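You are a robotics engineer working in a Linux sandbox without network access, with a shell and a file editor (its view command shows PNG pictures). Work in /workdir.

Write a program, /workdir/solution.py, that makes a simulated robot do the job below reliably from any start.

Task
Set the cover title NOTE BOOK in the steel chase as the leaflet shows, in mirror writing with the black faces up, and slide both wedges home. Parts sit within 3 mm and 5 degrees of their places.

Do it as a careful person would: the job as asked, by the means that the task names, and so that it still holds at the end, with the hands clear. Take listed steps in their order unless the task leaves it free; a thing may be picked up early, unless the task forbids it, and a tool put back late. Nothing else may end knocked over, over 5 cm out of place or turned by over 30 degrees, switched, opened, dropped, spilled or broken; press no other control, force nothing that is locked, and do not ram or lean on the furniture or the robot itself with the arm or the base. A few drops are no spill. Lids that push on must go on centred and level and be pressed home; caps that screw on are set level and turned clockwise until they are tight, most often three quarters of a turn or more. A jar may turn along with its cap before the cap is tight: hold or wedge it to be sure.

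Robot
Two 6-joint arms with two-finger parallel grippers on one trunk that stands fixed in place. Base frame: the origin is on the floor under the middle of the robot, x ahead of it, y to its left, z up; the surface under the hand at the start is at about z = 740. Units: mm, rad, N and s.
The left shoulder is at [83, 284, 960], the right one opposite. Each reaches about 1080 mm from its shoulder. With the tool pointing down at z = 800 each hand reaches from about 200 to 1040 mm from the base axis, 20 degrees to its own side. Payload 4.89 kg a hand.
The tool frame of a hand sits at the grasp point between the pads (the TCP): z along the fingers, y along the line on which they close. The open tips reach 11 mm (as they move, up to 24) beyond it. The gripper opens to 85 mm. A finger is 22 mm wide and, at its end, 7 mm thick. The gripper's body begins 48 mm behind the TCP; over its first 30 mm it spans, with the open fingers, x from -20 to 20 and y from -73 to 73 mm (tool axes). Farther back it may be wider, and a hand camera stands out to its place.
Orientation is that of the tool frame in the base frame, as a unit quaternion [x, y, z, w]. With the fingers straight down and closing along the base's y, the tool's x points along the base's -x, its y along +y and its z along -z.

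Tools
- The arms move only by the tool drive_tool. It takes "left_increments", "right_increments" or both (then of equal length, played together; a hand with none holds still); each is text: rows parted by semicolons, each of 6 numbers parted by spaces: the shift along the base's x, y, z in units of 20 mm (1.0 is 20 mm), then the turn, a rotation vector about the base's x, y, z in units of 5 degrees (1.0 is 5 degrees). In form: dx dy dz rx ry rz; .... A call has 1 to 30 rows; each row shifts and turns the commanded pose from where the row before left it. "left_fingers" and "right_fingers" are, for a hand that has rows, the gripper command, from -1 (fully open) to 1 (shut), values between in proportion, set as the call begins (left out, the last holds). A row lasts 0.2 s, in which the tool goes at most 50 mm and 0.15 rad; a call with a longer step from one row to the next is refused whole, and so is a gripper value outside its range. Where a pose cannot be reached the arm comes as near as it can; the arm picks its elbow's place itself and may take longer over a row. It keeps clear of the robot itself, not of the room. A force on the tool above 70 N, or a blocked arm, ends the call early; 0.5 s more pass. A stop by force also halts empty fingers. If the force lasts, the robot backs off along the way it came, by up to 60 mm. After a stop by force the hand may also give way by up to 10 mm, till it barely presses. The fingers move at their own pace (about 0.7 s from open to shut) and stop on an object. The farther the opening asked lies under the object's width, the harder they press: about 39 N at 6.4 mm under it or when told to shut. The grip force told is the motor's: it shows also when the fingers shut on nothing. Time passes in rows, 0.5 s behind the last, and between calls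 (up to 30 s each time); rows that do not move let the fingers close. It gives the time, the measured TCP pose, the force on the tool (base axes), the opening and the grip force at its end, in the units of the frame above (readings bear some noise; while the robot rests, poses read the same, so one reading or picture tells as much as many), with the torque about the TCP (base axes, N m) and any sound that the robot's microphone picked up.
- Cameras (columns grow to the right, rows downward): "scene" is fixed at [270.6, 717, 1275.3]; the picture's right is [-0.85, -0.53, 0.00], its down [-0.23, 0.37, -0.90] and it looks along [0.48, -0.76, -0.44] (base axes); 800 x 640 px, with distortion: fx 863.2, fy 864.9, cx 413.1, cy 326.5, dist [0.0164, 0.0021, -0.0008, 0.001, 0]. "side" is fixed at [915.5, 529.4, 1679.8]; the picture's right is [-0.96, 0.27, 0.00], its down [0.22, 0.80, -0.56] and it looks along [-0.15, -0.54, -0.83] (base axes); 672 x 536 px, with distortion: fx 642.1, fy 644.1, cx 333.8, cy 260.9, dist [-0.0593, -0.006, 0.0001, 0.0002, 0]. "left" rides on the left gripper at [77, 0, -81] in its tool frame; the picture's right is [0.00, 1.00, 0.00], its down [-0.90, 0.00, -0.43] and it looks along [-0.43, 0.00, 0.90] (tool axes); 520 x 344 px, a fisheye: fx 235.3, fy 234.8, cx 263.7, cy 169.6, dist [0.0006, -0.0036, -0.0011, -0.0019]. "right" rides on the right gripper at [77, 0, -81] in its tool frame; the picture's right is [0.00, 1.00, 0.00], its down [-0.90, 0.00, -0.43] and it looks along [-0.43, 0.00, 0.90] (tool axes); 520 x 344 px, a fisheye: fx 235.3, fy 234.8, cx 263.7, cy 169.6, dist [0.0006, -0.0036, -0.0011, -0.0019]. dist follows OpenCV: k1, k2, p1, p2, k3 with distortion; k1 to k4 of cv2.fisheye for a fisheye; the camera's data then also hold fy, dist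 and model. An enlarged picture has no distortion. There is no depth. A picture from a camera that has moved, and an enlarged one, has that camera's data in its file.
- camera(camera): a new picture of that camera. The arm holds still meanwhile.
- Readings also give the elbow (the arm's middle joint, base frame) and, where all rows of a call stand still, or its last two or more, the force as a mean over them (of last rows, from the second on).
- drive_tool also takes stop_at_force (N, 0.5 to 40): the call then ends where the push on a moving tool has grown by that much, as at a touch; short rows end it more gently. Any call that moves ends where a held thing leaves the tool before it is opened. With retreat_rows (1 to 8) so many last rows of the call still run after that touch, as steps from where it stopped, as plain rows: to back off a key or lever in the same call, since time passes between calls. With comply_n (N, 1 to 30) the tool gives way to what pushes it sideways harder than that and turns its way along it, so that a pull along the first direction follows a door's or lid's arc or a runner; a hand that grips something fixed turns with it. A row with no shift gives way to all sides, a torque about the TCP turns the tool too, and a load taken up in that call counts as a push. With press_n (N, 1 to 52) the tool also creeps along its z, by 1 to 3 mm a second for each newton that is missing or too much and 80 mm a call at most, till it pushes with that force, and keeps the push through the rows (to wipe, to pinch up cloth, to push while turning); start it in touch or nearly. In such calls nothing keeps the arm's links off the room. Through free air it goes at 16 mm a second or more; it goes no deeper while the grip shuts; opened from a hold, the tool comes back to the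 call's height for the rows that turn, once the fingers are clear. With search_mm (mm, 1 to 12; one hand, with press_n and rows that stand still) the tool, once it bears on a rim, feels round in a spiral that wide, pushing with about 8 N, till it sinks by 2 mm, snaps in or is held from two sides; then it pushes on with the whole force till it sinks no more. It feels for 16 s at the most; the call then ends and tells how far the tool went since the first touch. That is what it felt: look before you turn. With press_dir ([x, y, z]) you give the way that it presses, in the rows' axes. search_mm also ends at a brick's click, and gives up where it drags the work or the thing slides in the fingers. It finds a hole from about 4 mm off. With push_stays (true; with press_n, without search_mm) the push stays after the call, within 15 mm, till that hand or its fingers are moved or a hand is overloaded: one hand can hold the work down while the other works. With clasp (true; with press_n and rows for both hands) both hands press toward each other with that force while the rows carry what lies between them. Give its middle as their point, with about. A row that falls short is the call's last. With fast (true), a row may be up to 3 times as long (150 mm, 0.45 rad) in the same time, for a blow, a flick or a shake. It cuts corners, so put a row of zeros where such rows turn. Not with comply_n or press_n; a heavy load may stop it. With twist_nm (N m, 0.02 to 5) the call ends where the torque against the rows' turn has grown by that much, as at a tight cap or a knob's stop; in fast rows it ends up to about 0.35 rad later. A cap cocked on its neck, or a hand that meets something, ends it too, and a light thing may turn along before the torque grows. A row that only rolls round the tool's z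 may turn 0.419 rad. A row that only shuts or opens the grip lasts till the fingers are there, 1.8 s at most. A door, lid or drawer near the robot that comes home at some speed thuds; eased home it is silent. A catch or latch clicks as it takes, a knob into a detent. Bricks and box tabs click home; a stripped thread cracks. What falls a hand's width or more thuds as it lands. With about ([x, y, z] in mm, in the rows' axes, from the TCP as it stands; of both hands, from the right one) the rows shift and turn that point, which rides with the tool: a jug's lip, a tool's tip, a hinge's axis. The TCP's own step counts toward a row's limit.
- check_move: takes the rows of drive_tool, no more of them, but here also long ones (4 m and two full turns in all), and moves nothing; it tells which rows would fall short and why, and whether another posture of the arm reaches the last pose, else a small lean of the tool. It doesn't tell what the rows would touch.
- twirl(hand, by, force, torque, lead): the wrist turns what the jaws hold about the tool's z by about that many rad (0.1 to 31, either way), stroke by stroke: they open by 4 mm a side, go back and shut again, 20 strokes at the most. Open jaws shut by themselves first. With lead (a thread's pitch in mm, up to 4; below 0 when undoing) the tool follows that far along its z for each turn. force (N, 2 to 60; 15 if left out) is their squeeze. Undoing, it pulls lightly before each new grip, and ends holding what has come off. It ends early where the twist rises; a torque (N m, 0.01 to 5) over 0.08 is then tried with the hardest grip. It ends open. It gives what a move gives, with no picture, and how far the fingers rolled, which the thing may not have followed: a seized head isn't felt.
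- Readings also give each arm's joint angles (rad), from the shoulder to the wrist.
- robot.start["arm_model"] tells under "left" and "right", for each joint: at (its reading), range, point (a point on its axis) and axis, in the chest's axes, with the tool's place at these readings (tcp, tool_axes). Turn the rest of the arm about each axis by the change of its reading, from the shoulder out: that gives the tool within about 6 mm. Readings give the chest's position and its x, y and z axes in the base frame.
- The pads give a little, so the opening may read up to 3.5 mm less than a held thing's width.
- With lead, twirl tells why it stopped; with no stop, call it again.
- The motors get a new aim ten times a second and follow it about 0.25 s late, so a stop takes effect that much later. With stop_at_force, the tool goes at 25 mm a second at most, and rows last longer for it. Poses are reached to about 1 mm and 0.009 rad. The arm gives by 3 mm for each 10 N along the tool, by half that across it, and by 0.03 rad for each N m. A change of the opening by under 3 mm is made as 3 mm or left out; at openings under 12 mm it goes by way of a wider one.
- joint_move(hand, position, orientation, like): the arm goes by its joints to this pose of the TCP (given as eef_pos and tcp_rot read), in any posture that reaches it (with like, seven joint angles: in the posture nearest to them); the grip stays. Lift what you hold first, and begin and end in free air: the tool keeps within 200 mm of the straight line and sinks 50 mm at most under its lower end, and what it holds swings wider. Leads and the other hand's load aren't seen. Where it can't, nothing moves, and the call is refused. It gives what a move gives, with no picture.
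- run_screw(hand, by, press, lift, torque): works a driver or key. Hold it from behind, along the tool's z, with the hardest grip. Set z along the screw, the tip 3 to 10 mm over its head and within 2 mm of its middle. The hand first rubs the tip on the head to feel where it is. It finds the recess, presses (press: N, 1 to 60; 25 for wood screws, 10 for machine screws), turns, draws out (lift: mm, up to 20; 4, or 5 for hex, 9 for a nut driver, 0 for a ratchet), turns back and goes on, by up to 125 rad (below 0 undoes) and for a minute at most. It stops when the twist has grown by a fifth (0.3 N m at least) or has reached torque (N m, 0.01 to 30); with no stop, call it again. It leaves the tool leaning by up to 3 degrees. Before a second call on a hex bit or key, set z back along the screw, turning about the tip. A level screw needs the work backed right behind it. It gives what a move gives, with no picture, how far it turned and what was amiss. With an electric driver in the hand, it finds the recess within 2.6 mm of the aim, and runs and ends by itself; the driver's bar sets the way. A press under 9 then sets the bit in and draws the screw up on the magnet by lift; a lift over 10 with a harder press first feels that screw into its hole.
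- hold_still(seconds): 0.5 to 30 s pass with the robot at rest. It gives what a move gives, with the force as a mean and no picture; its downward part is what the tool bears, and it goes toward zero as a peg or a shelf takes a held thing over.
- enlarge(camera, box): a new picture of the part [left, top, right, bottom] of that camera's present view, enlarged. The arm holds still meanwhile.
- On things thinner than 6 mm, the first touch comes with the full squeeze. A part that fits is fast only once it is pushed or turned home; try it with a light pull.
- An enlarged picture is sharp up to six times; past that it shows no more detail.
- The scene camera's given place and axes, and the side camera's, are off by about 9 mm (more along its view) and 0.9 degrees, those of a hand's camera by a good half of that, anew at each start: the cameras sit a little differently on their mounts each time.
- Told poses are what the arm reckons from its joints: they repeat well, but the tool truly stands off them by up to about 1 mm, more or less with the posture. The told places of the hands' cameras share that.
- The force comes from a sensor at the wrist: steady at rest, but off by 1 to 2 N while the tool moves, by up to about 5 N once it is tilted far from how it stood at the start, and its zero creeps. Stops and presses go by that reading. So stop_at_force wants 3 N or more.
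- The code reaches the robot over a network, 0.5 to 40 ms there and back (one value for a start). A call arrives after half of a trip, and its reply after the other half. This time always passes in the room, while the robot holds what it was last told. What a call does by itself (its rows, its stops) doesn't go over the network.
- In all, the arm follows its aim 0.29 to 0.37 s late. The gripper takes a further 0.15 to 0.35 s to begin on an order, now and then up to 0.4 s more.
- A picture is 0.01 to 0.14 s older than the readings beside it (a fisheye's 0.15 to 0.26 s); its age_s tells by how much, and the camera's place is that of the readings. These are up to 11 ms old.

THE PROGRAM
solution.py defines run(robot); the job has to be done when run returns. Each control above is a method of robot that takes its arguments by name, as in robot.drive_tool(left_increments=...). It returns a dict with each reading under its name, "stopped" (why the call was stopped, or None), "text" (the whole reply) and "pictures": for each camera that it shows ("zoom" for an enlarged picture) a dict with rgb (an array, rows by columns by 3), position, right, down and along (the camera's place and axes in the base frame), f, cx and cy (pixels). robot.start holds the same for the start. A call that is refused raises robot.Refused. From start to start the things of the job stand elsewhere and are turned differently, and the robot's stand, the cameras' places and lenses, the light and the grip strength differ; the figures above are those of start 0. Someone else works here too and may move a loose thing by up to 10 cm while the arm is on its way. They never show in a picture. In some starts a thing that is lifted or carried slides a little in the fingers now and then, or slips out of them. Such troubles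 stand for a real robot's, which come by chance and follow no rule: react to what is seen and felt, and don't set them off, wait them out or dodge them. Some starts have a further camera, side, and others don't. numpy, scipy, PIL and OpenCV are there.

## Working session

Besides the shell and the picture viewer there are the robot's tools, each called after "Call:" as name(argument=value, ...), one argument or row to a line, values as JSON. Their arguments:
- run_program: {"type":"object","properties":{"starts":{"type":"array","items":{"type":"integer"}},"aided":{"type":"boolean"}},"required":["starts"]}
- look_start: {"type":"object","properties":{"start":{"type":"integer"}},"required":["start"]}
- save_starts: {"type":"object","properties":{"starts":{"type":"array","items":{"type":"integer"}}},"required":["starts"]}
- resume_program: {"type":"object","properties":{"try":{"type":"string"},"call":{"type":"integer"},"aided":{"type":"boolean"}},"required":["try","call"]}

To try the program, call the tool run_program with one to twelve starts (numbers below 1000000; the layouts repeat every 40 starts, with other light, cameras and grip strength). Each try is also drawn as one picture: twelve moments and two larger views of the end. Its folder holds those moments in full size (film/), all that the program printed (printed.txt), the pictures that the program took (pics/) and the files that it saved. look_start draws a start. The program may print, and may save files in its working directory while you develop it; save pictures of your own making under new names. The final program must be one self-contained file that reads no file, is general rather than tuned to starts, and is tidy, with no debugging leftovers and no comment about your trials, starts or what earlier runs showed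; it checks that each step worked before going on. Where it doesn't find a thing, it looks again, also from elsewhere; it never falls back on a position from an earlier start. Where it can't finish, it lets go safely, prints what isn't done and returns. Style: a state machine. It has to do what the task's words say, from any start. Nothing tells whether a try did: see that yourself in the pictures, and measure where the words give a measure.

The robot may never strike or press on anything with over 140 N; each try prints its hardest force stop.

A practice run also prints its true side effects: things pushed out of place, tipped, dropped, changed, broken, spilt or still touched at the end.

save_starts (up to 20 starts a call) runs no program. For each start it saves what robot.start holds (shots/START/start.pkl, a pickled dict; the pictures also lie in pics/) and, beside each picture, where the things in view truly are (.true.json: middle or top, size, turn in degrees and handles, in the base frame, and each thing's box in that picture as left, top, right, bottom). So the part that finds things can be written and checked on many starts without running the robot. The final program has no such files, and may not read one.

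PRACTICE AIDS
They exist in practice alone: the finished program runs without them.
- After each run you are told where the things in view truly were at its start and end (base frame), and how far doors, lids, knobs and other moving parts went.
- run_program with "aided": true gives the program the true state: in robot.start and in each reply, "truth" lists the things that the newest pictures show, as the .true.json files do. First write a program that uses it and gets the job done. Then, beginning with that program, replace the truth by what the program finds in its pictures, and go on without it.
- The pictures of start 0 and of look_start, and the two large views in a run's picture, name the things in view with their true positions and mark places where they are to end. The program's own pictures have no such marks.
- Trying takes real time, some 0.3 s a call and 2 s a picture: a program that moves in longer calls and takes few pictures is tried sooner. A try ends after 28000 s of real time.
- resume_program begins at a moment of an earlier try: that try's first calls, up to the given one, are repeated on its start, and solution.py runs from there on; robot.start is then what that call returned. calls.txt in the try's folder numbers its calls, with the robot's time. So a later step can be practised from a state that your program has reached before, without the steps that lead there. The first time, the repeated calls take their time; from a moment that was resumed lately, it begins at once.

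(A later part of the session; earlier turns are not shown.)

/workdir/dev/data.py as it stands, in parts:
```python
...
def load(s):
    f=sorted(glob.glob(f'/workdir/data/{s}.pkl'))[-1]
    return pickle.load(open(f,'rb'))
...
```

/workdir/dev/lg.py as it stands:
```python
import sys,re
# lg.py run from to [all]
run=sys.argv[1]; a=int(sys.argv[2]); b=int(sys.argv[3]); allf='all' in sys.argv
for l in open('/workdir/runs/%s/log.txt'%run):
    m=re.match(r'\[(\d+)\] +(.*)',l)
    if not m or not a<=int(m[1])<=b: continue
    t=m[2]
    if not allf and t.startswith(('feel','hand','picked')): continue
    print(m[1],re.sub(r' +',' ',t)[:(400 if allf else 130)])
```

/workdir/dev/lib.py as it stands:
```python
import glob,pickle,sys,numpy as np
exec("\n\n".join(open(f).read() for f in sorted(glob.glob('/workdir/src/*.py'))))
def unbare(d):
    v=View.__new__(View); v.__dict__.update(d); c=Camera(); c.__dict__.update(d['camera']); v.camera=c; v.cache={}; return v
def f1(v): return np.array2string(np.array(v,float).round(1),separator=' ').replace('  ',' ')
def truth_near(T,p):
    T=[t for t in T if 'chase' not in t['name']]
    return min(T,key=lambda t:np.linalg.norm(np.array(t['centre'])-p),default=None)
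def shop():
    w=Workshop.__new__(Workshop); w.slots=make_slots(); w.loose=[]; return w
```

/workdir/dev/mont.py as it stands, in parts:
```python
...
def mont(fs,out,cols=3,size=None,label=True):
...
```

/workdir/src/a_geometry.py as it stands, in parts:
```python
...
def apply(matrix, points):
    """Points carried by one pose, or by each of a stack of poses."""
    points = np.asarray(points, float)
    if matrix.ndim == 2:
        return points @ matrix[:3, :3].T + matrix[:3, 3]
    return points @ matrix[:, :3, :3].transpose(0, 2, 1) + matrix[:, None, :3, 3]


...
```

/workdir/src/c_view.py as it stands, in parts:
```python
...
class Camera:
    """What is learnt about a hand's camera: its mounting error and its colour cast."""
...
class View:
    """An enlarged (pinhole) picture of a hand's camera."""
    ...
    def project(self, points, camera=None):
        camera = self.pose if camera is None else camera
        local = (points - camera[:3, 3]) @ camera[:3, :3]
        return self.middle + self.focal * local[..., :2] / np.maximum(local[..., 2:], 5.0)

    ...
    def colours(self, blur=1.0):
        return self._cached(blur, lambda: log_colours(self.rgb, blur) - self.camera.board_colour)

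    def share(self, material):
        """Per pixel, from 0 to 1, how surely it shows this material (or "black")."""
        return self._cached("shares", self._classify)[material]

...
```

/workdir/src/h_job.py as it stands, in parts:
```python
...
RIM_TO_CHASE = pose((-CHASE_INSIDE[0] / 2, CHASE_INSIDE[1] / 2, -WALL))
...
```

```bash
cd /workdir; python3 dev/lg.py 013_start27 47 760 | grep -v -e CHOOSE  | cut -c1-105 | head -150
```

```text
50 rec 2 r bar r0.78 [ 820.1 -459.3 761.9] yaw -148 face 1 tilt 0 low 752.9 | T bar d[ 0.1 -0.3 0.9] yaw+
50 plan right face None merit 2.66 w 20.0 open 34 lean 0 tip [ 0. 0. -3.7]
67 push bar v True
69 at bar r0.57 [1.5 5.9] 1.3deg | T bar d[ 6.2 61.8 -6.1] yaw+11.4 tilt 7
73 push bar v True
75 at bar r0.61 [4.6 0.2] 4.0deg | T bar d[-0.5 58.7 -6.1] yaw+4.1 tilt 7
79 push bar v True
81 at bar r0.61 [1.4 0.3] 3.4deg | T bar d[-0.2 62. -6.1] yaw+3.4 tilt 7
85 push bar v True
87 at bar r0.61 [1.6 0.1] 3.6deg | T bar d[-0.5 61.1 -6.1] yaw+3.6 tilt 7
91 push bar v True
93 at bar r0.60 [1.4 0.2] 3.5deg | T bar d[-0.5 61.7 -6.1] yaw+3.5 tilt 7
96 push bar u True
98 at bar r0.61 [1.3 0.2] 3.1deg | T bar d[-0.3 62.3 -6.1] yaw+3.1 tilt 7
102 rec 2 r block r0.84 [ 489. -245.6 755.9] yaw -86 face 5 tilt 90 low 740.9 | T block d[ 1. -0.6 0.9] y
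102 plan right face 5 merit 2.59 w 18.0 open 32 lean 0 tip [2.7 0. 0. ]
112 rested [ 435.4 -104.8 755.9]
116 rec 2 r block r0.86 [ 435.1 -105. 755.9] yaw 151 face 3 tilt 90 low 740.9 | T block d[ 0.1 -0. 0.9] y
116 plan right face 1 merit 1.76 w 58.0 open 72 lean 45 tip [0. 0. 3.7]
126 rested [ 435.2 -104.9 749.9]
130 rec 2 r block r0.88 [ 434.1 -104.6 749.9] yaw -30 face 0 tilt 180 low 740.9 
130 plan right face None merit 2.54 w 58.0 open 72 lean 0 tip [2.7 0. 3.7]
148 push block v False
150 at block r0.97 [ 0.1 -2.8] 0.2deg | T block d[-0.4 -0.3 0.9] yaw+0.3 tilt 180
159 search
164 rec 2 r spacer r0.90 [631.4 49.2 762.4] yaw 148 face 1 tilt 0 low 752.9 | T spacer d[0.4 0.2 1.4] yaw
164 plan right face None merit 2.54 w 25.0 open 39 lean 0 tip [-5.4 0. -5.8]
181 push spacer v False
183 at block r0.96 [-0.5 -3.1] -0.1deg | T block d[ 0.1 -0.2 0.9] yaw-0.1 tilt 180
183 at spacer r0.88 [-0.3 -3. ] -0.7deg | T spacer d[0.5 0.1 1.4] yaw-0.7 tilt 0
187 rec 2 r N r0.90 [473.5 -9.3 751.4] yaw 134 face 1 tilt 0 low 740.9 | T n d[ 0.5 -0.3 0.4] yaw+0.4 til
191 rec 2 r B r0.86 [634. 122. 763.4] yaw 98 face 1 tilt 0 low 752.9 | T b d[ 0. -0. 0.4] yaw-0.3 tilt 0
196 rec 2 l O r0.88 [771.2 122.6 763.4] yaw -51 face 1 tilt 0 low 752.9 | T o d[0.2 0.6 0.4] yaw+0.1 tilt
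200 rec 2 l O r0.92 [701. 199.2 763.4] yaw 98 face 1 tilt 0 low 752.9 | T o d[-0. 0.2 0.4] yaw+0.3 tilt 0
204 rec 2 l E r0.89 [766.1 190.3 763.4] yaw -163 face 1 tilt 0 low 752.9 | T e d[0.1 0.3 0.4] yaw+0.6 til
205 plan right face 1 merit 2.46 w 25.0 open 39 lean 15 tip [-3.7 0. -1.2]
215 rested [630.3 15.5 763.4]
219 rec 2 r E r0.90 [630.5 15.5 763.4] yaw 180 face 1 tilt 0 low 752.9 | T e d[ 0.5 -0.5 0.4] yaw-0.1 til
219 plan right face None merit 2.66 w 18.0 open 32 lean 0 tip [ 0. -2.4 -5.6]
236 push E v True
238 at block r0.96 [-0.4 -3.2] -0.1deg | T block d[-0.1 -0.1 0.9] yaw-0.0 tilt 180
238 at spacer r0.90 [-0.4 -3.1] -0.4deg | T spacer d[ 0.3 -0.6 1.4] yaw-0.4 tilt 0
238 at E r0.75 [-0.2 0.1] -1.0deg | T e d[ 0.1 -0.3 0.4] yaw+0.0 tilt 0
242 rec 2 r K r0.89 [787.2 -50.3 763.4] yaw 115 face 1 tilt 0 low 752.9 | T k d[0.2 0.7 0.4] yaw+0.3 tilt
247 rec 2 l T r0.91 [640.1 199.3 763.4] yaw 45 face 1 tilt 0 low 752.9 | T t d[0.1 0.3 0.4] yaw-0.5 tilt 
248 plan right face None merit 2.64 w 20.0 open 34 lean 0 tip [ 0. -4.7 -5.6]
265 push T v True
267 at block r0.96 [-0.5 -3.4] -0.1deg | T block d[0.2 0.3 0.9] yaw-0.0 tilt 180
267 at spacer r0.89 [-0.2 -3.1] -1.6deg | T spacer d[0.4 0.6 1.4] yaw-1.6 tilt 0
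267 at T r0.74 [0.9 0. ] -0.4deg | T t d[0.3 0. 0.4] yaw-0.4 tilt 0
272 rec 2 l O r0.83 [771.1 122.5 763.4] yaw -51 face 1 tilt 0 low 752.9 | T o d[0.1 0.5 0.4] yaw+0.1 tilt
273 plan right face None merit 2.62 w 21.8 open 36 lean 0 tip [ 0. -7.1 -5.6]
290 push O v True
292 at bar r0.70 [0.5 1.9] 5.9deg | T t d[21.1 7.9 -2.1] yaw+7.9 tilt 0
292 at block r0.96 [-0.4 -3.2] 0.1deg | T block d[0.2 0.3 0.9] yaw+0.1 tilt 180
292 at spacer r0.88 [-0.2 -3. ] -1.1deg | T spacer d[0.5 0.6 1.4] yaw-0.1 tilt 0
292 at O r0.78 [ 0.8 -0.1] -1.3deg | T o d[0.7 0.2 0.4] yaw-1.3 tilt 0
296 rec 2 r N r0.90 [473.4 -8.6 751.4] yaw -45 face 1 tilt 0 low 740.9 | T n d[0.4 0.4 0.4] yaw+0.5 tilt 
296 plan right face None merit 2.62 w 25.0 open 39 lean 0 tip [-7.3 0. -5.6]
314 push N v True
316 at bar r0.71 [-0.4 2. ] 6.0deg | T t d[21.1 8.1 -2.1] yaw+7.0 tilt 0
316 at block r0.97 [-0.3 -3. ] -0.1deg | T block d[ 0.1 -0.4 0.9] yaw-0.1 tilt 180
316 at spacer r0.88 [-0.2 -2.8] -0.7deg | T spacer d[ 0.4 -0.1 1.4] yaw+0.3 tilt 0
316 at N r0.81 [0.7 0.3] -2.3deg | T n d[ 0.3 -0.2 0.4] yaw-2.3 tilt 0
320 rec 2 r rule r0.75 [ 721.2 -409.9 763.4] yaw -90 face 1 tilt 0 low 752.9 | T rule d[0.2 0.1 0.4] yaw-
320 plan right face None merit 2.70 w 8.0 open 22 lean 0 tip [ 0. 0. -5.6]
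337 push rule v True
339 at bar r0.71 [-0.6 1.8] 6.1deg | T e d[ 19.9 -10.2 -2.1] yaw+6.1 tilt 0
339 at block r0.95 [-0.6 -3.5] -0.2deg | T block d[0.1 0.3 0.9] yaw-0.2 tilt 180
339 at spacer r0.90 [-0.4 -3.2] -0.6deg | T spacer d[ 0.3 -0.4 1.4] yaw-0.6 tilt 0
339 at rule r0.56 [0.4 1.9] 2.4deg | T rule d[-2.2 -0.2 0.4] yaw+2.5 tilt 0
343 push rule v True
345 at bar r0.71 [-0.1 1.8] 6.2deg | T t d[21.4 8.2 -2.1] yaw+6.2 tilt 0
345 at block r0.96 [-0.5 -3.4] 0.0deg | T block d[0.7 0. 0.9] yaw+0.0 tilt 180
345 at spacer r0.90 [-0.4 -3.1] -0.4deg | T spacer d[ 0.8 -0.5 1.4] yaw-0.4 tilt 0
345 at rule r0.56 [0.2 2. ] 2.4deg | T rule d[-1.7 -0.2 0.4] yaw+2.5 tilt 0
349 push rule v True
351 at bar r0.71 [-1. 2.3] 6.3deg | T e d[20.3 -9.6 -2.1] yaw+6.4 tilt 0
351 at block r0.96 [-0.4 -3. ] -0.2deg | T block d[0.6 0.2 0.9] yaw-0.1 tilt 180
351 at spacer r0.90 [-0.3 -2.9] -0.4deg | T spacer d[ 1.1 -0.4 1.4] yaw-0.4 tilt 0
351 at rule r0.56 [0.1 2.5] 2.5deg | T rule d[-1.8 0.2 0.4] yaw+2.6 tilt 0
355 push rule v True
357 at bar r0.71 [-1.3 1.9] 6.3deg | T e d[20.1 -9.3 -2.1] yaw+6.3 tilt 0
357 at block r0.96 [-0.5 -3.2] -0.2deg | T block d[0.2 0.4 0.9] yaw-0.2 tilt 180
357 at spacer r0.90 [-0.3 -3.1] -0.6deg | T spacer d[ 0.6 -0.3 1.4] yaw-0.6 tilt 0
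357 at rule r0.56 [0.1 2. ] 2.2deg | T rule d[-2. 0.3 0.4] yaw+2.2 tilt 0
361 rec 2 r spacer r0.94 [472.2 131.1 750.4] yaw 133 face 0 tilt 180 low 740.9 | T spacer d[0.2 0.1 1.4] 
361 plan right face None merit 2.67 w 17.0 open 31 lean 0 tip [ 0. -2.4 5.8]
378 push spacer v True
380 at block r0.66 [-0.2 -6. ] 2.9deg | T block d[-13.8 -0.2 0.9] yaw+2.9 tilt 180
380 at spacer r0.90 [-0.5 -2.9] 0.9deg | T spacer d[ 0.5 -0.4 1.4] yaw+0.9 tilt 0
380 at rule r0.56 [0.3 2.4] 2.4deg | T rule d[-2.2 -0.2 0.4] yaw+2.4 tilt 0
380 at spacer r0.90 [-1.4 4.7] 0.1deg | T spacer d[ 0.9 -0.4 1.4] yaw+0.1 tilt 0
384 push spacer v True
386 at block r0.70 [ 0.1 -6.3] 3.3deg | T block d[-13.5 -0.3 0.9] yaw+3.3 tilt 180
386 at spacer r0.90 [-0.4 -2.9] 0.9deg | T spacer d[ 0.7 -0.3 1.4] yaw+0.9 tilt 0
386 at rule r0.56 [0.1 2.2] 2.3deg | T rule d[-1.9 0.1 0.4] yaw+2.3 tilt 0
386 at spacer r0.90 [-1.3 4.6] 0.9deg | T spacer d[0.1 0.5 1.4] yaw-0.1 tilt 0
390 push spacer v True
392 at block r0.70 [ 0. -5.2] 3.7deg | T block d[-14.9 -0.5 0.9] yaw+3.8 tilt 180
392 at spacer r0.90 [-0.5 -3. ] 0.9deg | T spacer d[ 0.4 -0.5 1.4] yaw+0.9 tilt 0
392 at rule r0.57 [0.4 1.8] 2.4deg | T rule d[-1.9 -0.4 0.4] yaw+2.4 tilt 0
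392 at spacer r0.90 [-1.1 4.5] 1.5deg | T spacer d[-0.1 0.2 1.4] yaw+0.5 tilt 0
396 push spacer v True
398 at block r0.70 [ 0.1 -4.9] 4.1deg | T block d[-14.8 -0.7 0.9] yaw+4.1 tilt 180
398 at spacer r0.90 [-0.4 -3. ] 0.4deg | T spacer d[ 0.8 -0.7 1.4] yaw+0.4 tilt 0
398 at rule r0.56 [0.2 1.9] 2.3deg | T rule d[-1.6 -0.4 0.4] yaw+2.3 tilt 0
398 at spacer r0.90 [-1.2 4.6] 1.6deg | T spacer d[0.2 0. 1.4] yaw-0.4 tilt 0
402 push spacer v True
404 at block r0.70 [ 0.2 -6.5] 3.6deg | T block d[-13.4 -0.3 0.9] yaw+3.6 tilt 180
404 at spacer r0.90 [-0.4 -2.9] 1.0deg | T spacer d[ 0.6 -0.2 1.4] yaw+1.0 tilt 0
404 at rule r0.57 [0.3 2. ] 2.4deg | T rule d[-1.9 0.1 0.4] yaw+2.5 tilt 0
404 at spacer r0.90 [-0.9 4.5] 2.6deg | T spacer d[0.2 0.3 1.4] yaw-0.4 tilt 0
408 rec 2 r K r0.90 [787.6 -51. 763.4] yaw 115 face 1 tilt 0 low 752.9 | T k d[0.6 0. 0.4] yaw+0.3 tilt 0
408 plan right face None merit 2.64 w 25.0 open 39 lean 0 tip [ 2.3 0. -5.6]
425 push K v True
427 at block r0.70 [ 0. -5.5] 3.8deg | T block d[-14.2 -0.1 0.9] yaw+3.8 tilt 180
427 at spacer r0.90 [-0.4 -3. ] 0.1deg | T spacer d[ 0.9 -0.1 1.4] yaw+0.1 tilt 0
427 at spacer r0.89 [-2.2 4.6] 1.0deg | T spacer d[0.2 0.7 1.4] yaw+1.0 tilt 0
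427 at K r0.83 [-1.6 0.2] -0.5deg | T k d[ 0.6 -0.3 0.4] yaw-0.5 tilt 0
432 rec 2 l O r0.91 [701.1 199.3 763.4] yaw -82 face 1 tilt 0 low 752.9 | T o d[0.1 0.3 0.4] yaw+0.5 tilt
433 plan right face None merit 2.63 w 25.0 open 39 lean 0 tip [ 6.4 0. -5.6]
450 push O v True
452 at block r0.71 [ 0. -4.6] 3.1deg | T block d[-15.2 -0.4 0.9] yaw+3.1 tilt 180
452 at spacer r0.90 [-0.2 -2.9] -0.2deg | T spacer d[ 0.6 -0.7 1.4] yaw-0.2 tilt 0
452 at spacer r0.88 [-2.8 4.6] 1.2deg | T spacer d[ 1. -0.1 1.4] yaw+1.2 tilt 0
452 at K r0.83 [-1.9 0.3] -0.3deg | T k d[ 0.3 -1.4 0.4] yaw-0.3 tilt 0
452 at O r0.80 [-2.4 0.3] 0.5deg | T o d[ 0.3 -0.7 0.4] yaw+0.5 tilt 0
457 rec 2 l O r0.74 [486.3 176.9 752.4] yaw 160 face 3 tilt 87 low 740.9 | T o d[0.4 0.2 1.4] yaw-9.1 til
458 plan right face 1 merit 2.20 w 25.0 open 39 lean 42 tip [0. 0. 1.]
468 rested [599.5 29.7 763.4]
472 rec 2 r O r0.91 [599. 30. 763.4] yaw -29 face 1 tilt 0 low 752.9 | T o d[0. 0. 0.4] yaw+1.1 tilt 0
472 plan right face None merit 2.64 w 25.0 open 39 lean 0 tip [-2.1 0. -5.6]
490 push O v True
492 at block r0.71 [-0.2 -6.2] 3.2deg | T block d[-13.2 -0.6 0.9] yaw+3.2 tilt 180
492 at spacer r0.90 [-0.2 -3. ] 0.2deg | T spacer d[ 1. -1. 1.4] yaw+0.3 tilt 0
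492 at spacer r0.89 [-2.8 4.6] 0.8deg | T spacer d[ 0.4 -0.5 1.4] yaw+0.8 tilt 0
492 at K r0.83 [-1.9 0.3] -0.3deg | T k d[ 0.8 -1.8 0.4] yaw-0.3 tilt 0
492 at O r0.80 [-2.2 0.3] 0.4deg | T o d[ 0.8 -1.3 0.4] yaw+0.4 tilt 0
492 at O r0.82 [-1.6 0.3] -0.2deg | T o d[ 0.8 -0.7 0.4] yaw-0.2 tilt 0
496 rec 2 r B r0.88 [634.4 122. 763.4] yaw 98 face 1 tilt 0 low 752.9 | T b d[0.4 0. 0.4] yaw+0.1 tilt 0
496 plan right face None merit 2.64 w 25.0 open 39 lean 0 tip [ 3.8 0. -5.6]
513 push B v True
515 at block r0.71 [-0.1 -6.8] 3.0deg | T block d[-12.8 0. 0.9] yaw+3.0 tilt 180
515 at spacer r0.90 [-0.3 -3. ] 0.3deg | T spacer d[ 0.9 -0.3 1.4] yaw+0.3 tilt 0
515 at spacer r0.88 [-2.8 4.6] 1.1deg | T spacer d[0.3 0.2 1.4] yaw+1.1 tilt 0
515 at K r0.83 [-2. 0.3] -0.2deg | T k d[ 0.6 -1. 0.4] yaw-0.2 tilt 0
515 at O r0.79 [-2.6 0.3] -0.8deg | T o d[ 0.6 -0.2 0.4] yaw-0.7 tilt 0
515 at O r0.81 [-2. 0.3] 0.3deg | T o d[ 0.6 -0.7 0.4] yaw+0.3 tilt 0
515 at B r0.78 [-2. 0.2] 0.7deg | T b d[0.7 0.1 0.4] yaw+0.8 tilt 0
```

```bash
cd /workdir; ls runs/013_start0/pics | head -5; ls runs/013_start0/pics | wc -l; sed -n 668,690p runs/013_start0/calls.txt | cut -c1-120; python3 dev/lg.py 013_start27 47 70 all; python3 dev/lg.py 013_start16 47 47 all;  cat dev/mont.py
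```

```text
000_left.json
000_left.png
000_right.json
000_right.png
000_scene.json
3448
668 1338.6 s drive_tool
669 1338.6 s enlarge
670 1342.6 s drive_tool
671 1346.4 s drive_tool
672 1346.4 s enlarge
673 1349.1 s drive_tool
674 1349.1 s enlarge
675 1355.9 s drive_tool
676 1357.1 s drive_tool
677 1357.1 s enlarge
678 1361.4 s drive_tool
679 1361.4 s enlarge
680 1363.3 s drive_tool
681 1363.3 s enlarge
682 1366.0 s drive_tool
683 1366.0 s enlarge
684 1368.7 s drive_tool
685 1368.7 s enlarge
686 1371.7 s drive_tool
687 1371.7 s enlarge
688 1374.4 s drive_tool
689 1374.5 s enlarge
690 1381.2 s drive_tool
50 rec 2 r bar r0.78 [ 820.1 -459.3 761.9] yaw -148 face 1 tilt 0 low 752.9 | T bar d[ 0.1 -0.3 0.9] yaw+0.1 tilt 0
50 plan right face None merit 2.66 w 20.0 open 34 lean 0 tip [ 0. 0. -3.7]
52 feel 6 free left 0.1 of 31.7
54 picked 20.0
56 hand r0.49 [ 4.5 -0.2 4.3] [-0. -0.5 0.7] | T bar d[ 1.1 62. -3.2] yaw+0.2 tilt 1
56 hand r0.52 [10. -0.1 9.9] [-0. 8.1 0.9] | T bar d[ 1. 56.5 -8.8] yaw-0.0 tilt 1
58 feel 4 touch left 9.4 of 47.1
60 feel 5 free left 0.2 of 10.0
65 feel 5 free left 0.4 of 33.1
66 feel 6 touch left 3.3 of 25.6
67 push bar v True
69 at bar r0.57 [1.5 5.9] 1.3deg | T bar d[ 6.2 61.8 -6.1] yaw+11.4 tilt 7
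import sys
from PIL import Image, ImageDraw
def mont(fs,out,cols=3,size=None,label=True):
    ims=[Image.open(f).convert('RGB') if isinstance(f,str) else f for f in fs]
    if size: ims=[im.resize((size,int(im.height*size/im.width)),Image.LANCZOS) for im in ims]
    w=max(i.width for i in ims);h=max(i.height for i in ims)
    rows=(len(ims)+cols-1)//cols
    W=Image.new('RGB',(w*cols,h*rows))
    for i,im in enumerate(ims):
        W.paste(im,((i%cols)*w,(i//cols)*h))
        if label and isinstance(fs[i],str): ImageDraw.Draw(W).text(((i%cols)*w+3,(i//cols)*h+3),fs[i][-34:],fill=(255,255,0))
    W.save(out)
if __name__=='__main__':
    mont(sys.argv[4:],sys.argv[1],int(sys.argv[2]),int(sys.argv[3]) or None)
```

```bash
cd /workdir; ls runs/013_start0/pics | sed -n 7,14p; grep survey runs/013_start16/log.txt | head -2 | cut -c1-700; cat > dev/pic.py <<'E'
# pic.py cols size run:call ...   -> /tmp/a.png
import sys,glob; sys.path.insert(0,'/workdir/dev')
from mont import mont
fs=[]
for a in sys.argv[3:]:
    run,cs=a.split(':')
    for c in cs.split(','):
        if c[0]=='d': fs+=glob.glob('/workdir/runs/%s/d%03d_*.jpg'%(run,int(c[1:])))[:1]; continue
        calls=[l.split() for l in open('/workdir/runs/%s/calls.txt'%run)]
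        n=sum(1 for l in calls if l[0].isdigit() and int(l[0])<=int(c) and l[3] in('enlarge','camera'))
        P=sorted([f for f in glob.glob('/workdir/runs/%s/pics/*_zoom.png'%run)],key=lambda f:int(f.split('/')[-1].split('_')[0]))
        fs.append(P[n-1])
mont(fs,'/tmp/a.png',int(sys.argv[1]),int(sys.argv[2]))
E
python3 dev/pic.py 4 400 013_start0:672,674,677,681 013_start27:d56,d69 013_start29:457,460 013_start25:202,204,d226,d230
```

```text
000_side.json
000_side.png
005_zoom.json
005_zoom.png
007_zoom.json
007_zoom.png
011_zoom.json
011_zoom.png
[66] survey [ 710. -536. 1262. 298.] [1264. -584. 296.] level 752.9 [('or', 890, 45, 927), ('or', 978, 40, 1019), ('or', 1068, -109, 216), ('or', 1127, -151, 300), ('br', 718, 56, 721), ('br', 739, 253, 926), ('br', 850, 89, 600), ('br', 854, 263, 826), ('br', 861, -448, 1316), ('br', 913, 107, 1120), ('br', 957, 111, 1266), ('br', 1005, -23, 1255), ('br', 998, 160, 1315), ('br', 1107, -261, 1932), ('br', 1119, -108, 1614), ('br', 1134, -71, 570), ('wa', 735, -455, 1331), ('wa', 865, -351, 5027), ('wa', 1070, -245, 2084), ('wa', 1082, -105, 2660), ('wa', 1126, -292, 666), ('wa', 1117, -48, 401), ('wa', 1121, -316, 827), ('wa', 1068, 11, 458), ('le', 676, -3, 415), ('le', 921, 259, 421), ('le
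```

View /tmp/a.png

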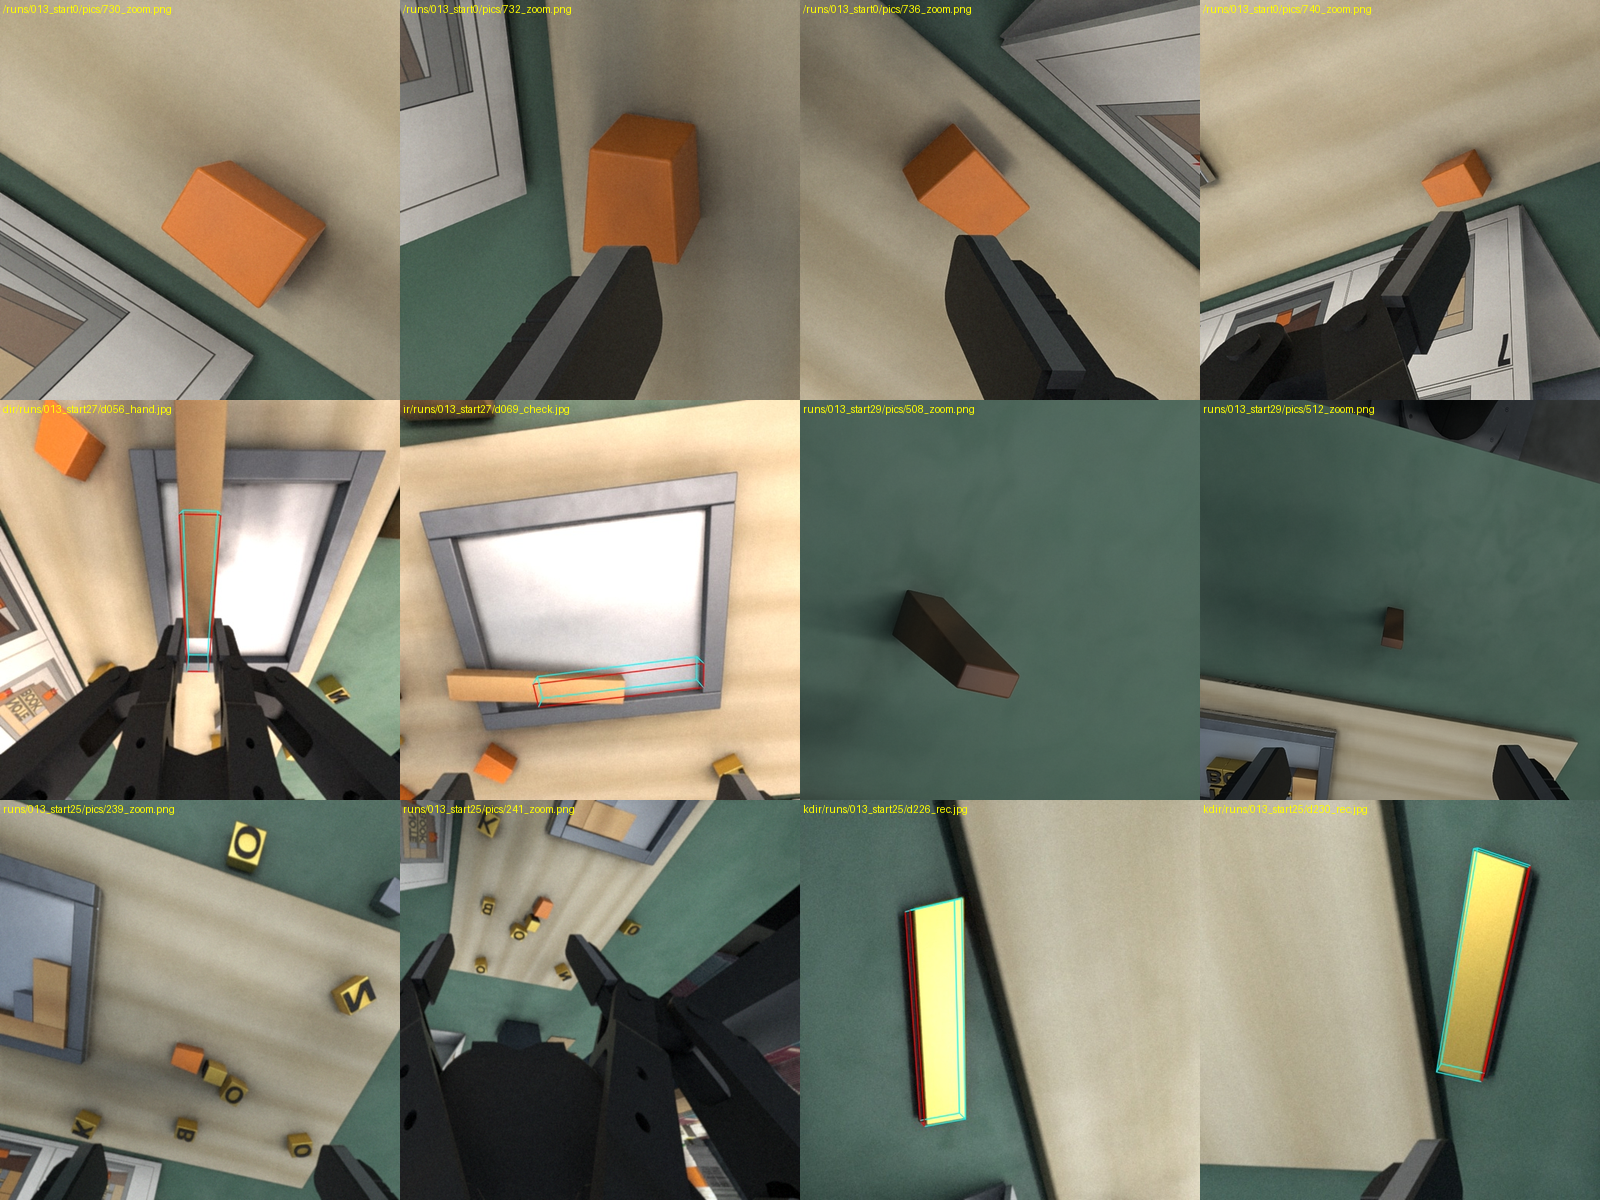

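```bash
cd /workdir; python3 dev/lg.py 013_start25 230 236 all; sed -n 231,236p runs/013_start25/calls.txt; cat >> dev/lib.py <<'E'
import json
def zoom_view(run,call,cam):
    calls=[l.split() for l in open('/workdir/runs/%s/calls.txt'%run)]
    n=sum(1 for l in calls if l[0].isdigit() and int(l[0])<=int(call) and l[3] in('enlarge','camera'))
    f=sorted(glob.glob('/workdir/runs/%s/pics/*_zoom.png'%run),key=lambda f:int(f.split('/')[-1].split('_')[0]))[n-1]
    d=json.load(open(f[:-3]+'json')); d['rgb']=cv2.imread(f)[...,::-1].copy(); return View(d,cam)
def cams(run):
    d=pickle.load(open(sorted(glob.glob('/workdir/runs/%s/state*.pkl'%run))[0],'rb')); out={}
    for h,c in d['cams'].items(): out[h]=Camera(); out[h].__dict__.update(c)
    return out
PAL=dict(board=(200,190,160),table=(0,110,60),grey=(130,140,190),beech=(255,200,200),walnut=(120,40,10),brass=(255,255,0),orange=(255,110,0))
def classes(v):
    im=sum(v.share(m)[...,None]*np.array(c) for m,c in PAL.items())*(1-v.share('black')[...,None])
    return im.astype(np.uint8)
def show(ims,cols,size):
    sys.path.insert(0,'/workdir/dev'); from mont import mont; from PIL import Image
    mont([Image.fromarray(i) for i in ims],'/tmp/a.png',cols,size)
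E
python3 - <<'E'
exec(open('/workdir/dev/lib.py').read())
ims=[]
c=cams('013_start29')['right']
for n in (457,460):
    v=zoom_view('013_start29',n,c); ims+=[v.rgb,classes(v)]
v=zoom_view('013_start29',457,c)
for p in [(160,290),(190,330),(230,330),(250,365),(100,300),(400,100)]: print(p,v.colours(2.0)[p[1],p[0]].round(2))
for f in ['013_start0/322_rec','013_start27/320_rec']:
    m,S,lv,e,T=pickle.load(open('runs/%s.pkl'%f,'rb')); v=unbare(S[0][0]); ims+=[v.rgb,classes(v)]
for f in ['013_start0/414_check','013_start27/515_check']:
    v,rim,pl,T=pickle.load(open('runs/%s.pkl'%f,'rb')); v=unbare(v); p=v.project(apply(rim@RIM_TO_CHASE,[80,-49,21])).astype(int)
    ims+=[cv2.resize(i[p[1]-110:p[1]+110,p[0]-110:p[0]+110],(520,520),interpolation=cv2.INTER_CUBIC) for i in (v.rgb,classes(v))]
show(ims,4,400)
E
```

```text
230 rec 4 r rule r0.59 [ 858.9 -382.1 746.5] yaw 75 face 2 tilt 96 low 741.2 | T rule d[-0.1 -0.4 2.4] yaw-0.1 tilt 90
230 plan right face 2 merit 1.60 w 23.0 open 37 lean 6 tip [24.8 1.1 1. ]
232 feel 6 free left 0.0 of 45.9
235 TROUBLE in pick : the fingers did not close on the part
231 451.7 s drive_tool
232 454.9 s drive_tool
233 456.4 s drive_tool
234 457.8 s drive_tool
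235 459.0 s drive_tool
236 460.2 s drive_tool
(160, 290) [ 0.03 -0.09 -1.46]
(190, 330) [ 0.01 -0.06 -1.59]
(230, 330) [ 0.09 -0.08 -1.14]
(250, 365) [ 0.18  0.01 -0.44]
(100, 300) [-0.35  0.06 -0.75]
(400, 100) [-0.3   0.05 -0.17]
```

View /tmp/a.png

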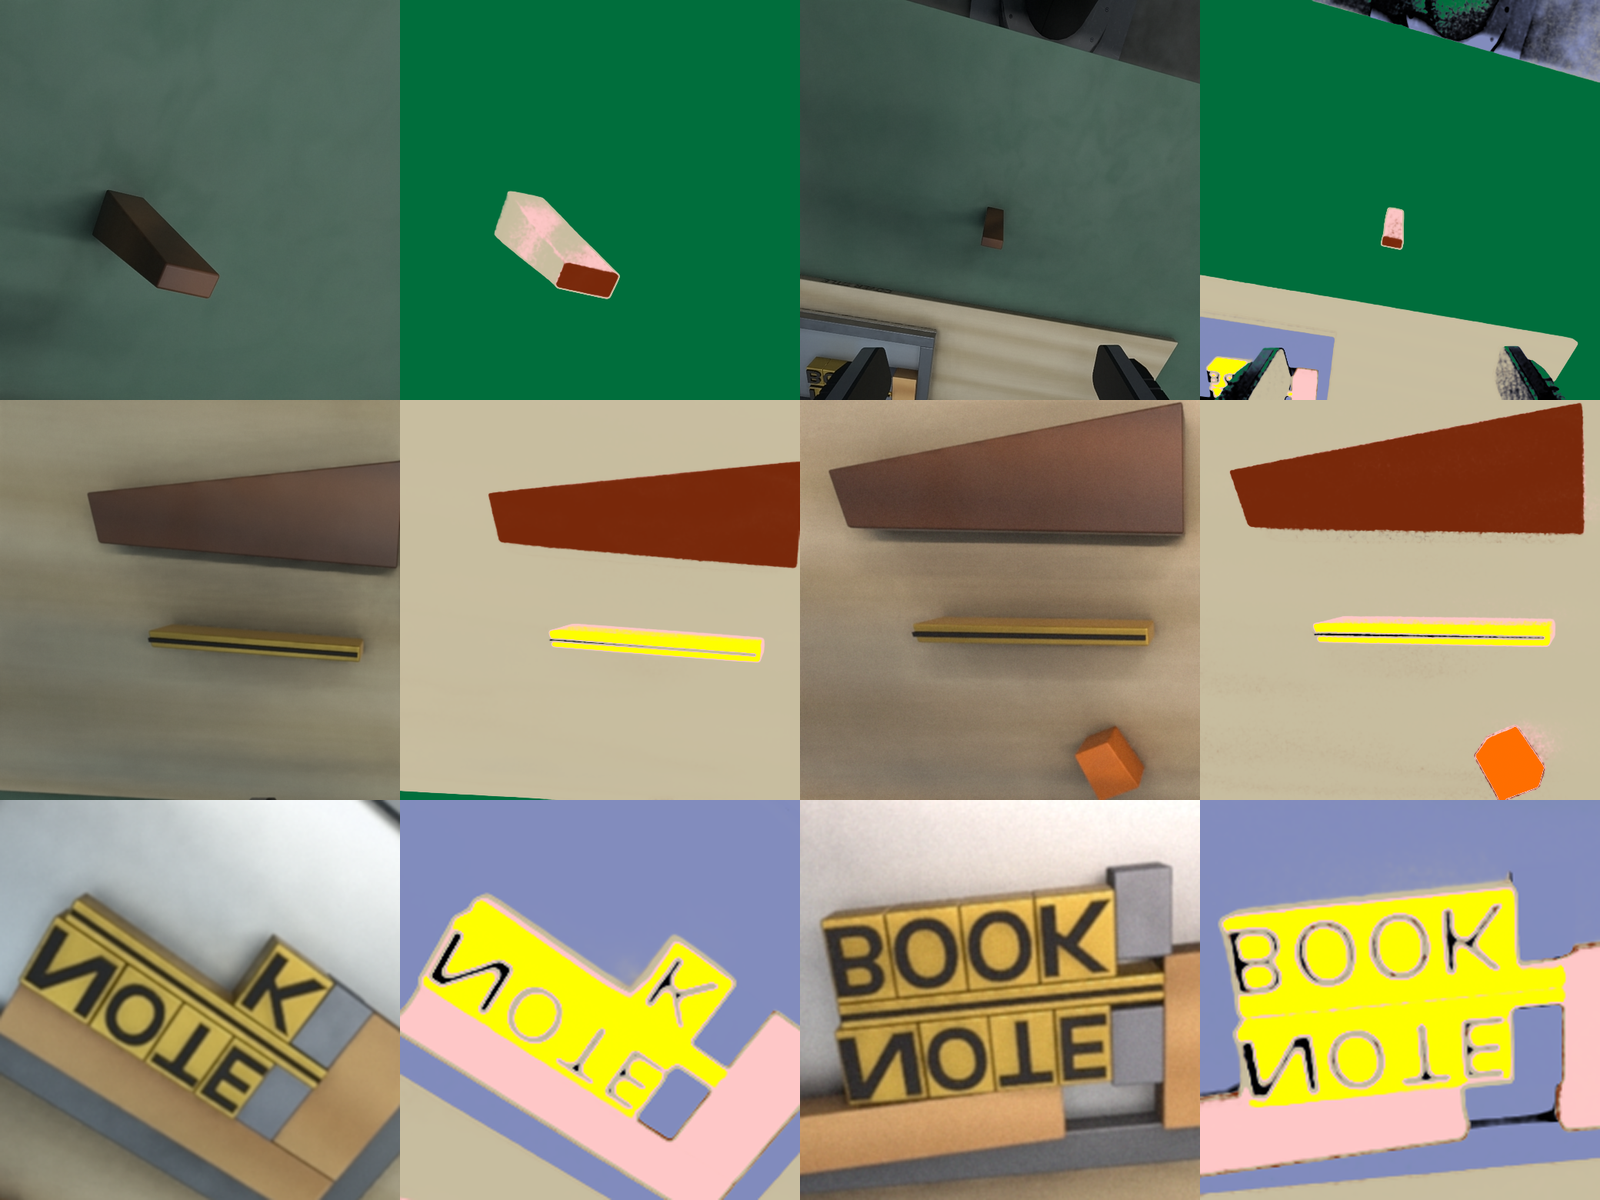

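```bash
cd /workdir; for s in 0 25 16 29 27 5; do echo $s $(stat -c %y runs/013_start$s/state0*.pkl | sort | head -1 | cut -c12-19) $(stat -c %y runs/013_start$s/log.txt | cut -c12-19) $(grep -m1 survey runs/013_start$s/log.txt | cut -c1-80); done; python3 dev/lg.py 013_start27 520 720 all| grep -v -e ' at ' -e CHOOSE | cut -c1-100 | tail -22; ls data; cat dev/data.py
```

```text
0 03:28:34 04:54:51 [47] survey [ 610. -538. 932. 298.] [ 940. -334. 56.] level 752.1 [('or', 886,
25 03:28:30 04:33:39 [46] survey [ 512. -488. 832. 348.] [ 846. -278. 142.] level 753.2 [('or', 810,
16 03:29:09 03:57:00 [66] survey [ 710. -536. 1262. 298.] [1264. -584. 296.] level 752.9 [('or', 890,
29 03:28:33 04:07:22 [47] survey [ 560. -638. 882. 200.] [ 892. -428. -10.] level 753.2 [('or', 838,
27 03:28:32 04:20:54 [46] survey [ 510. -590. 830. 248.] [ 842. -382. -36.] level 752.9 [('or', 751,
5 03:28:49 03:44:02 [47] survey [ 560. -638. 880. 200.] [ 898. -418. 2.] level 752.9 [('or', 855, -
686 rec 2 r wedge r0.83 [ 675.2 -375.2 762.9] yaw 0 face 1 tilt 0 low 752.9 
686 plan right face 1 merit 2.65 w 23.1 open 37 lean 0 tip [ 0. 0. -4.]
688 feel 6 free left -0.3 of 31.4
690 picked 23.5
692 hand r0.76 [-2.9 -0.3 2.7] [ 0. -1.1 -1.2] 
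692 hand r0.76 [-3.1 -0.4 3. ] [ 0. -1.2 -0.8] 
694 feel 4 touch left 8.9 of 54.0
696 rested [ 675.2 -375. 762.9]
700 rec 2 r wedge r0.85 [ 675.1 -375.3 762.9] yaw 1 face 1 tilt 0 low 752.9 
700 plan right face 1 merit 2.65 w 23.1 open 37 lean 0 tip [ 0. 0. -4.]
702 feel 6 free left 0.3 of 31.2
704 picked 23.2
706 hand r0.75 [-2.7 -0.2 2.9] [ 0. -0.5 -0.7] 
706 hand r0.75 [-3.1 -0.3 3.4] [-0. -0.8 -0.4] 
708 feel 4 touch left 9.3 of 53.2
710 rested [ 675.5 -374.8 762.9]
714 rec 2 r wedge r0.86 [ 675.2 -375.1 762.9] yaw 1 face 0 tilt 180 low 752.9 
714 plan right face 0 merit 2.65 w 23.1 open 37 lean 0 tip [0. 0. 4.]
716 feel 6 free left 0.1 of 31.3
718 picked 23.2
720 hand r0.74 [-3.2 0.2 3.5] [ 0. -1. 0.8] 
720 hand r0.74 [-3.3 0.3 3.7] [ 0. -0.9 0.9] 
0.pkl
13.pkl
25.pkl
27.pkl
29.pkl
34.pkl
import pickle,glob,numpy as np,sys
sys.path.insert(0,'/workdir/dev')
from PIL import Image
from mont import mont
def load(s):
    f=sorted(glob.glob(f'/workdir/data/{s}.pkl'))[-1]
    return pickle.load(open(f,'rb'))
def show(arrs,cols=4,size=None,out='/workdir/dev/m.png'):
    mont([Image.fromarray(np.ascontiguousarray(a)) for a in arrs],out,cols,size)
```

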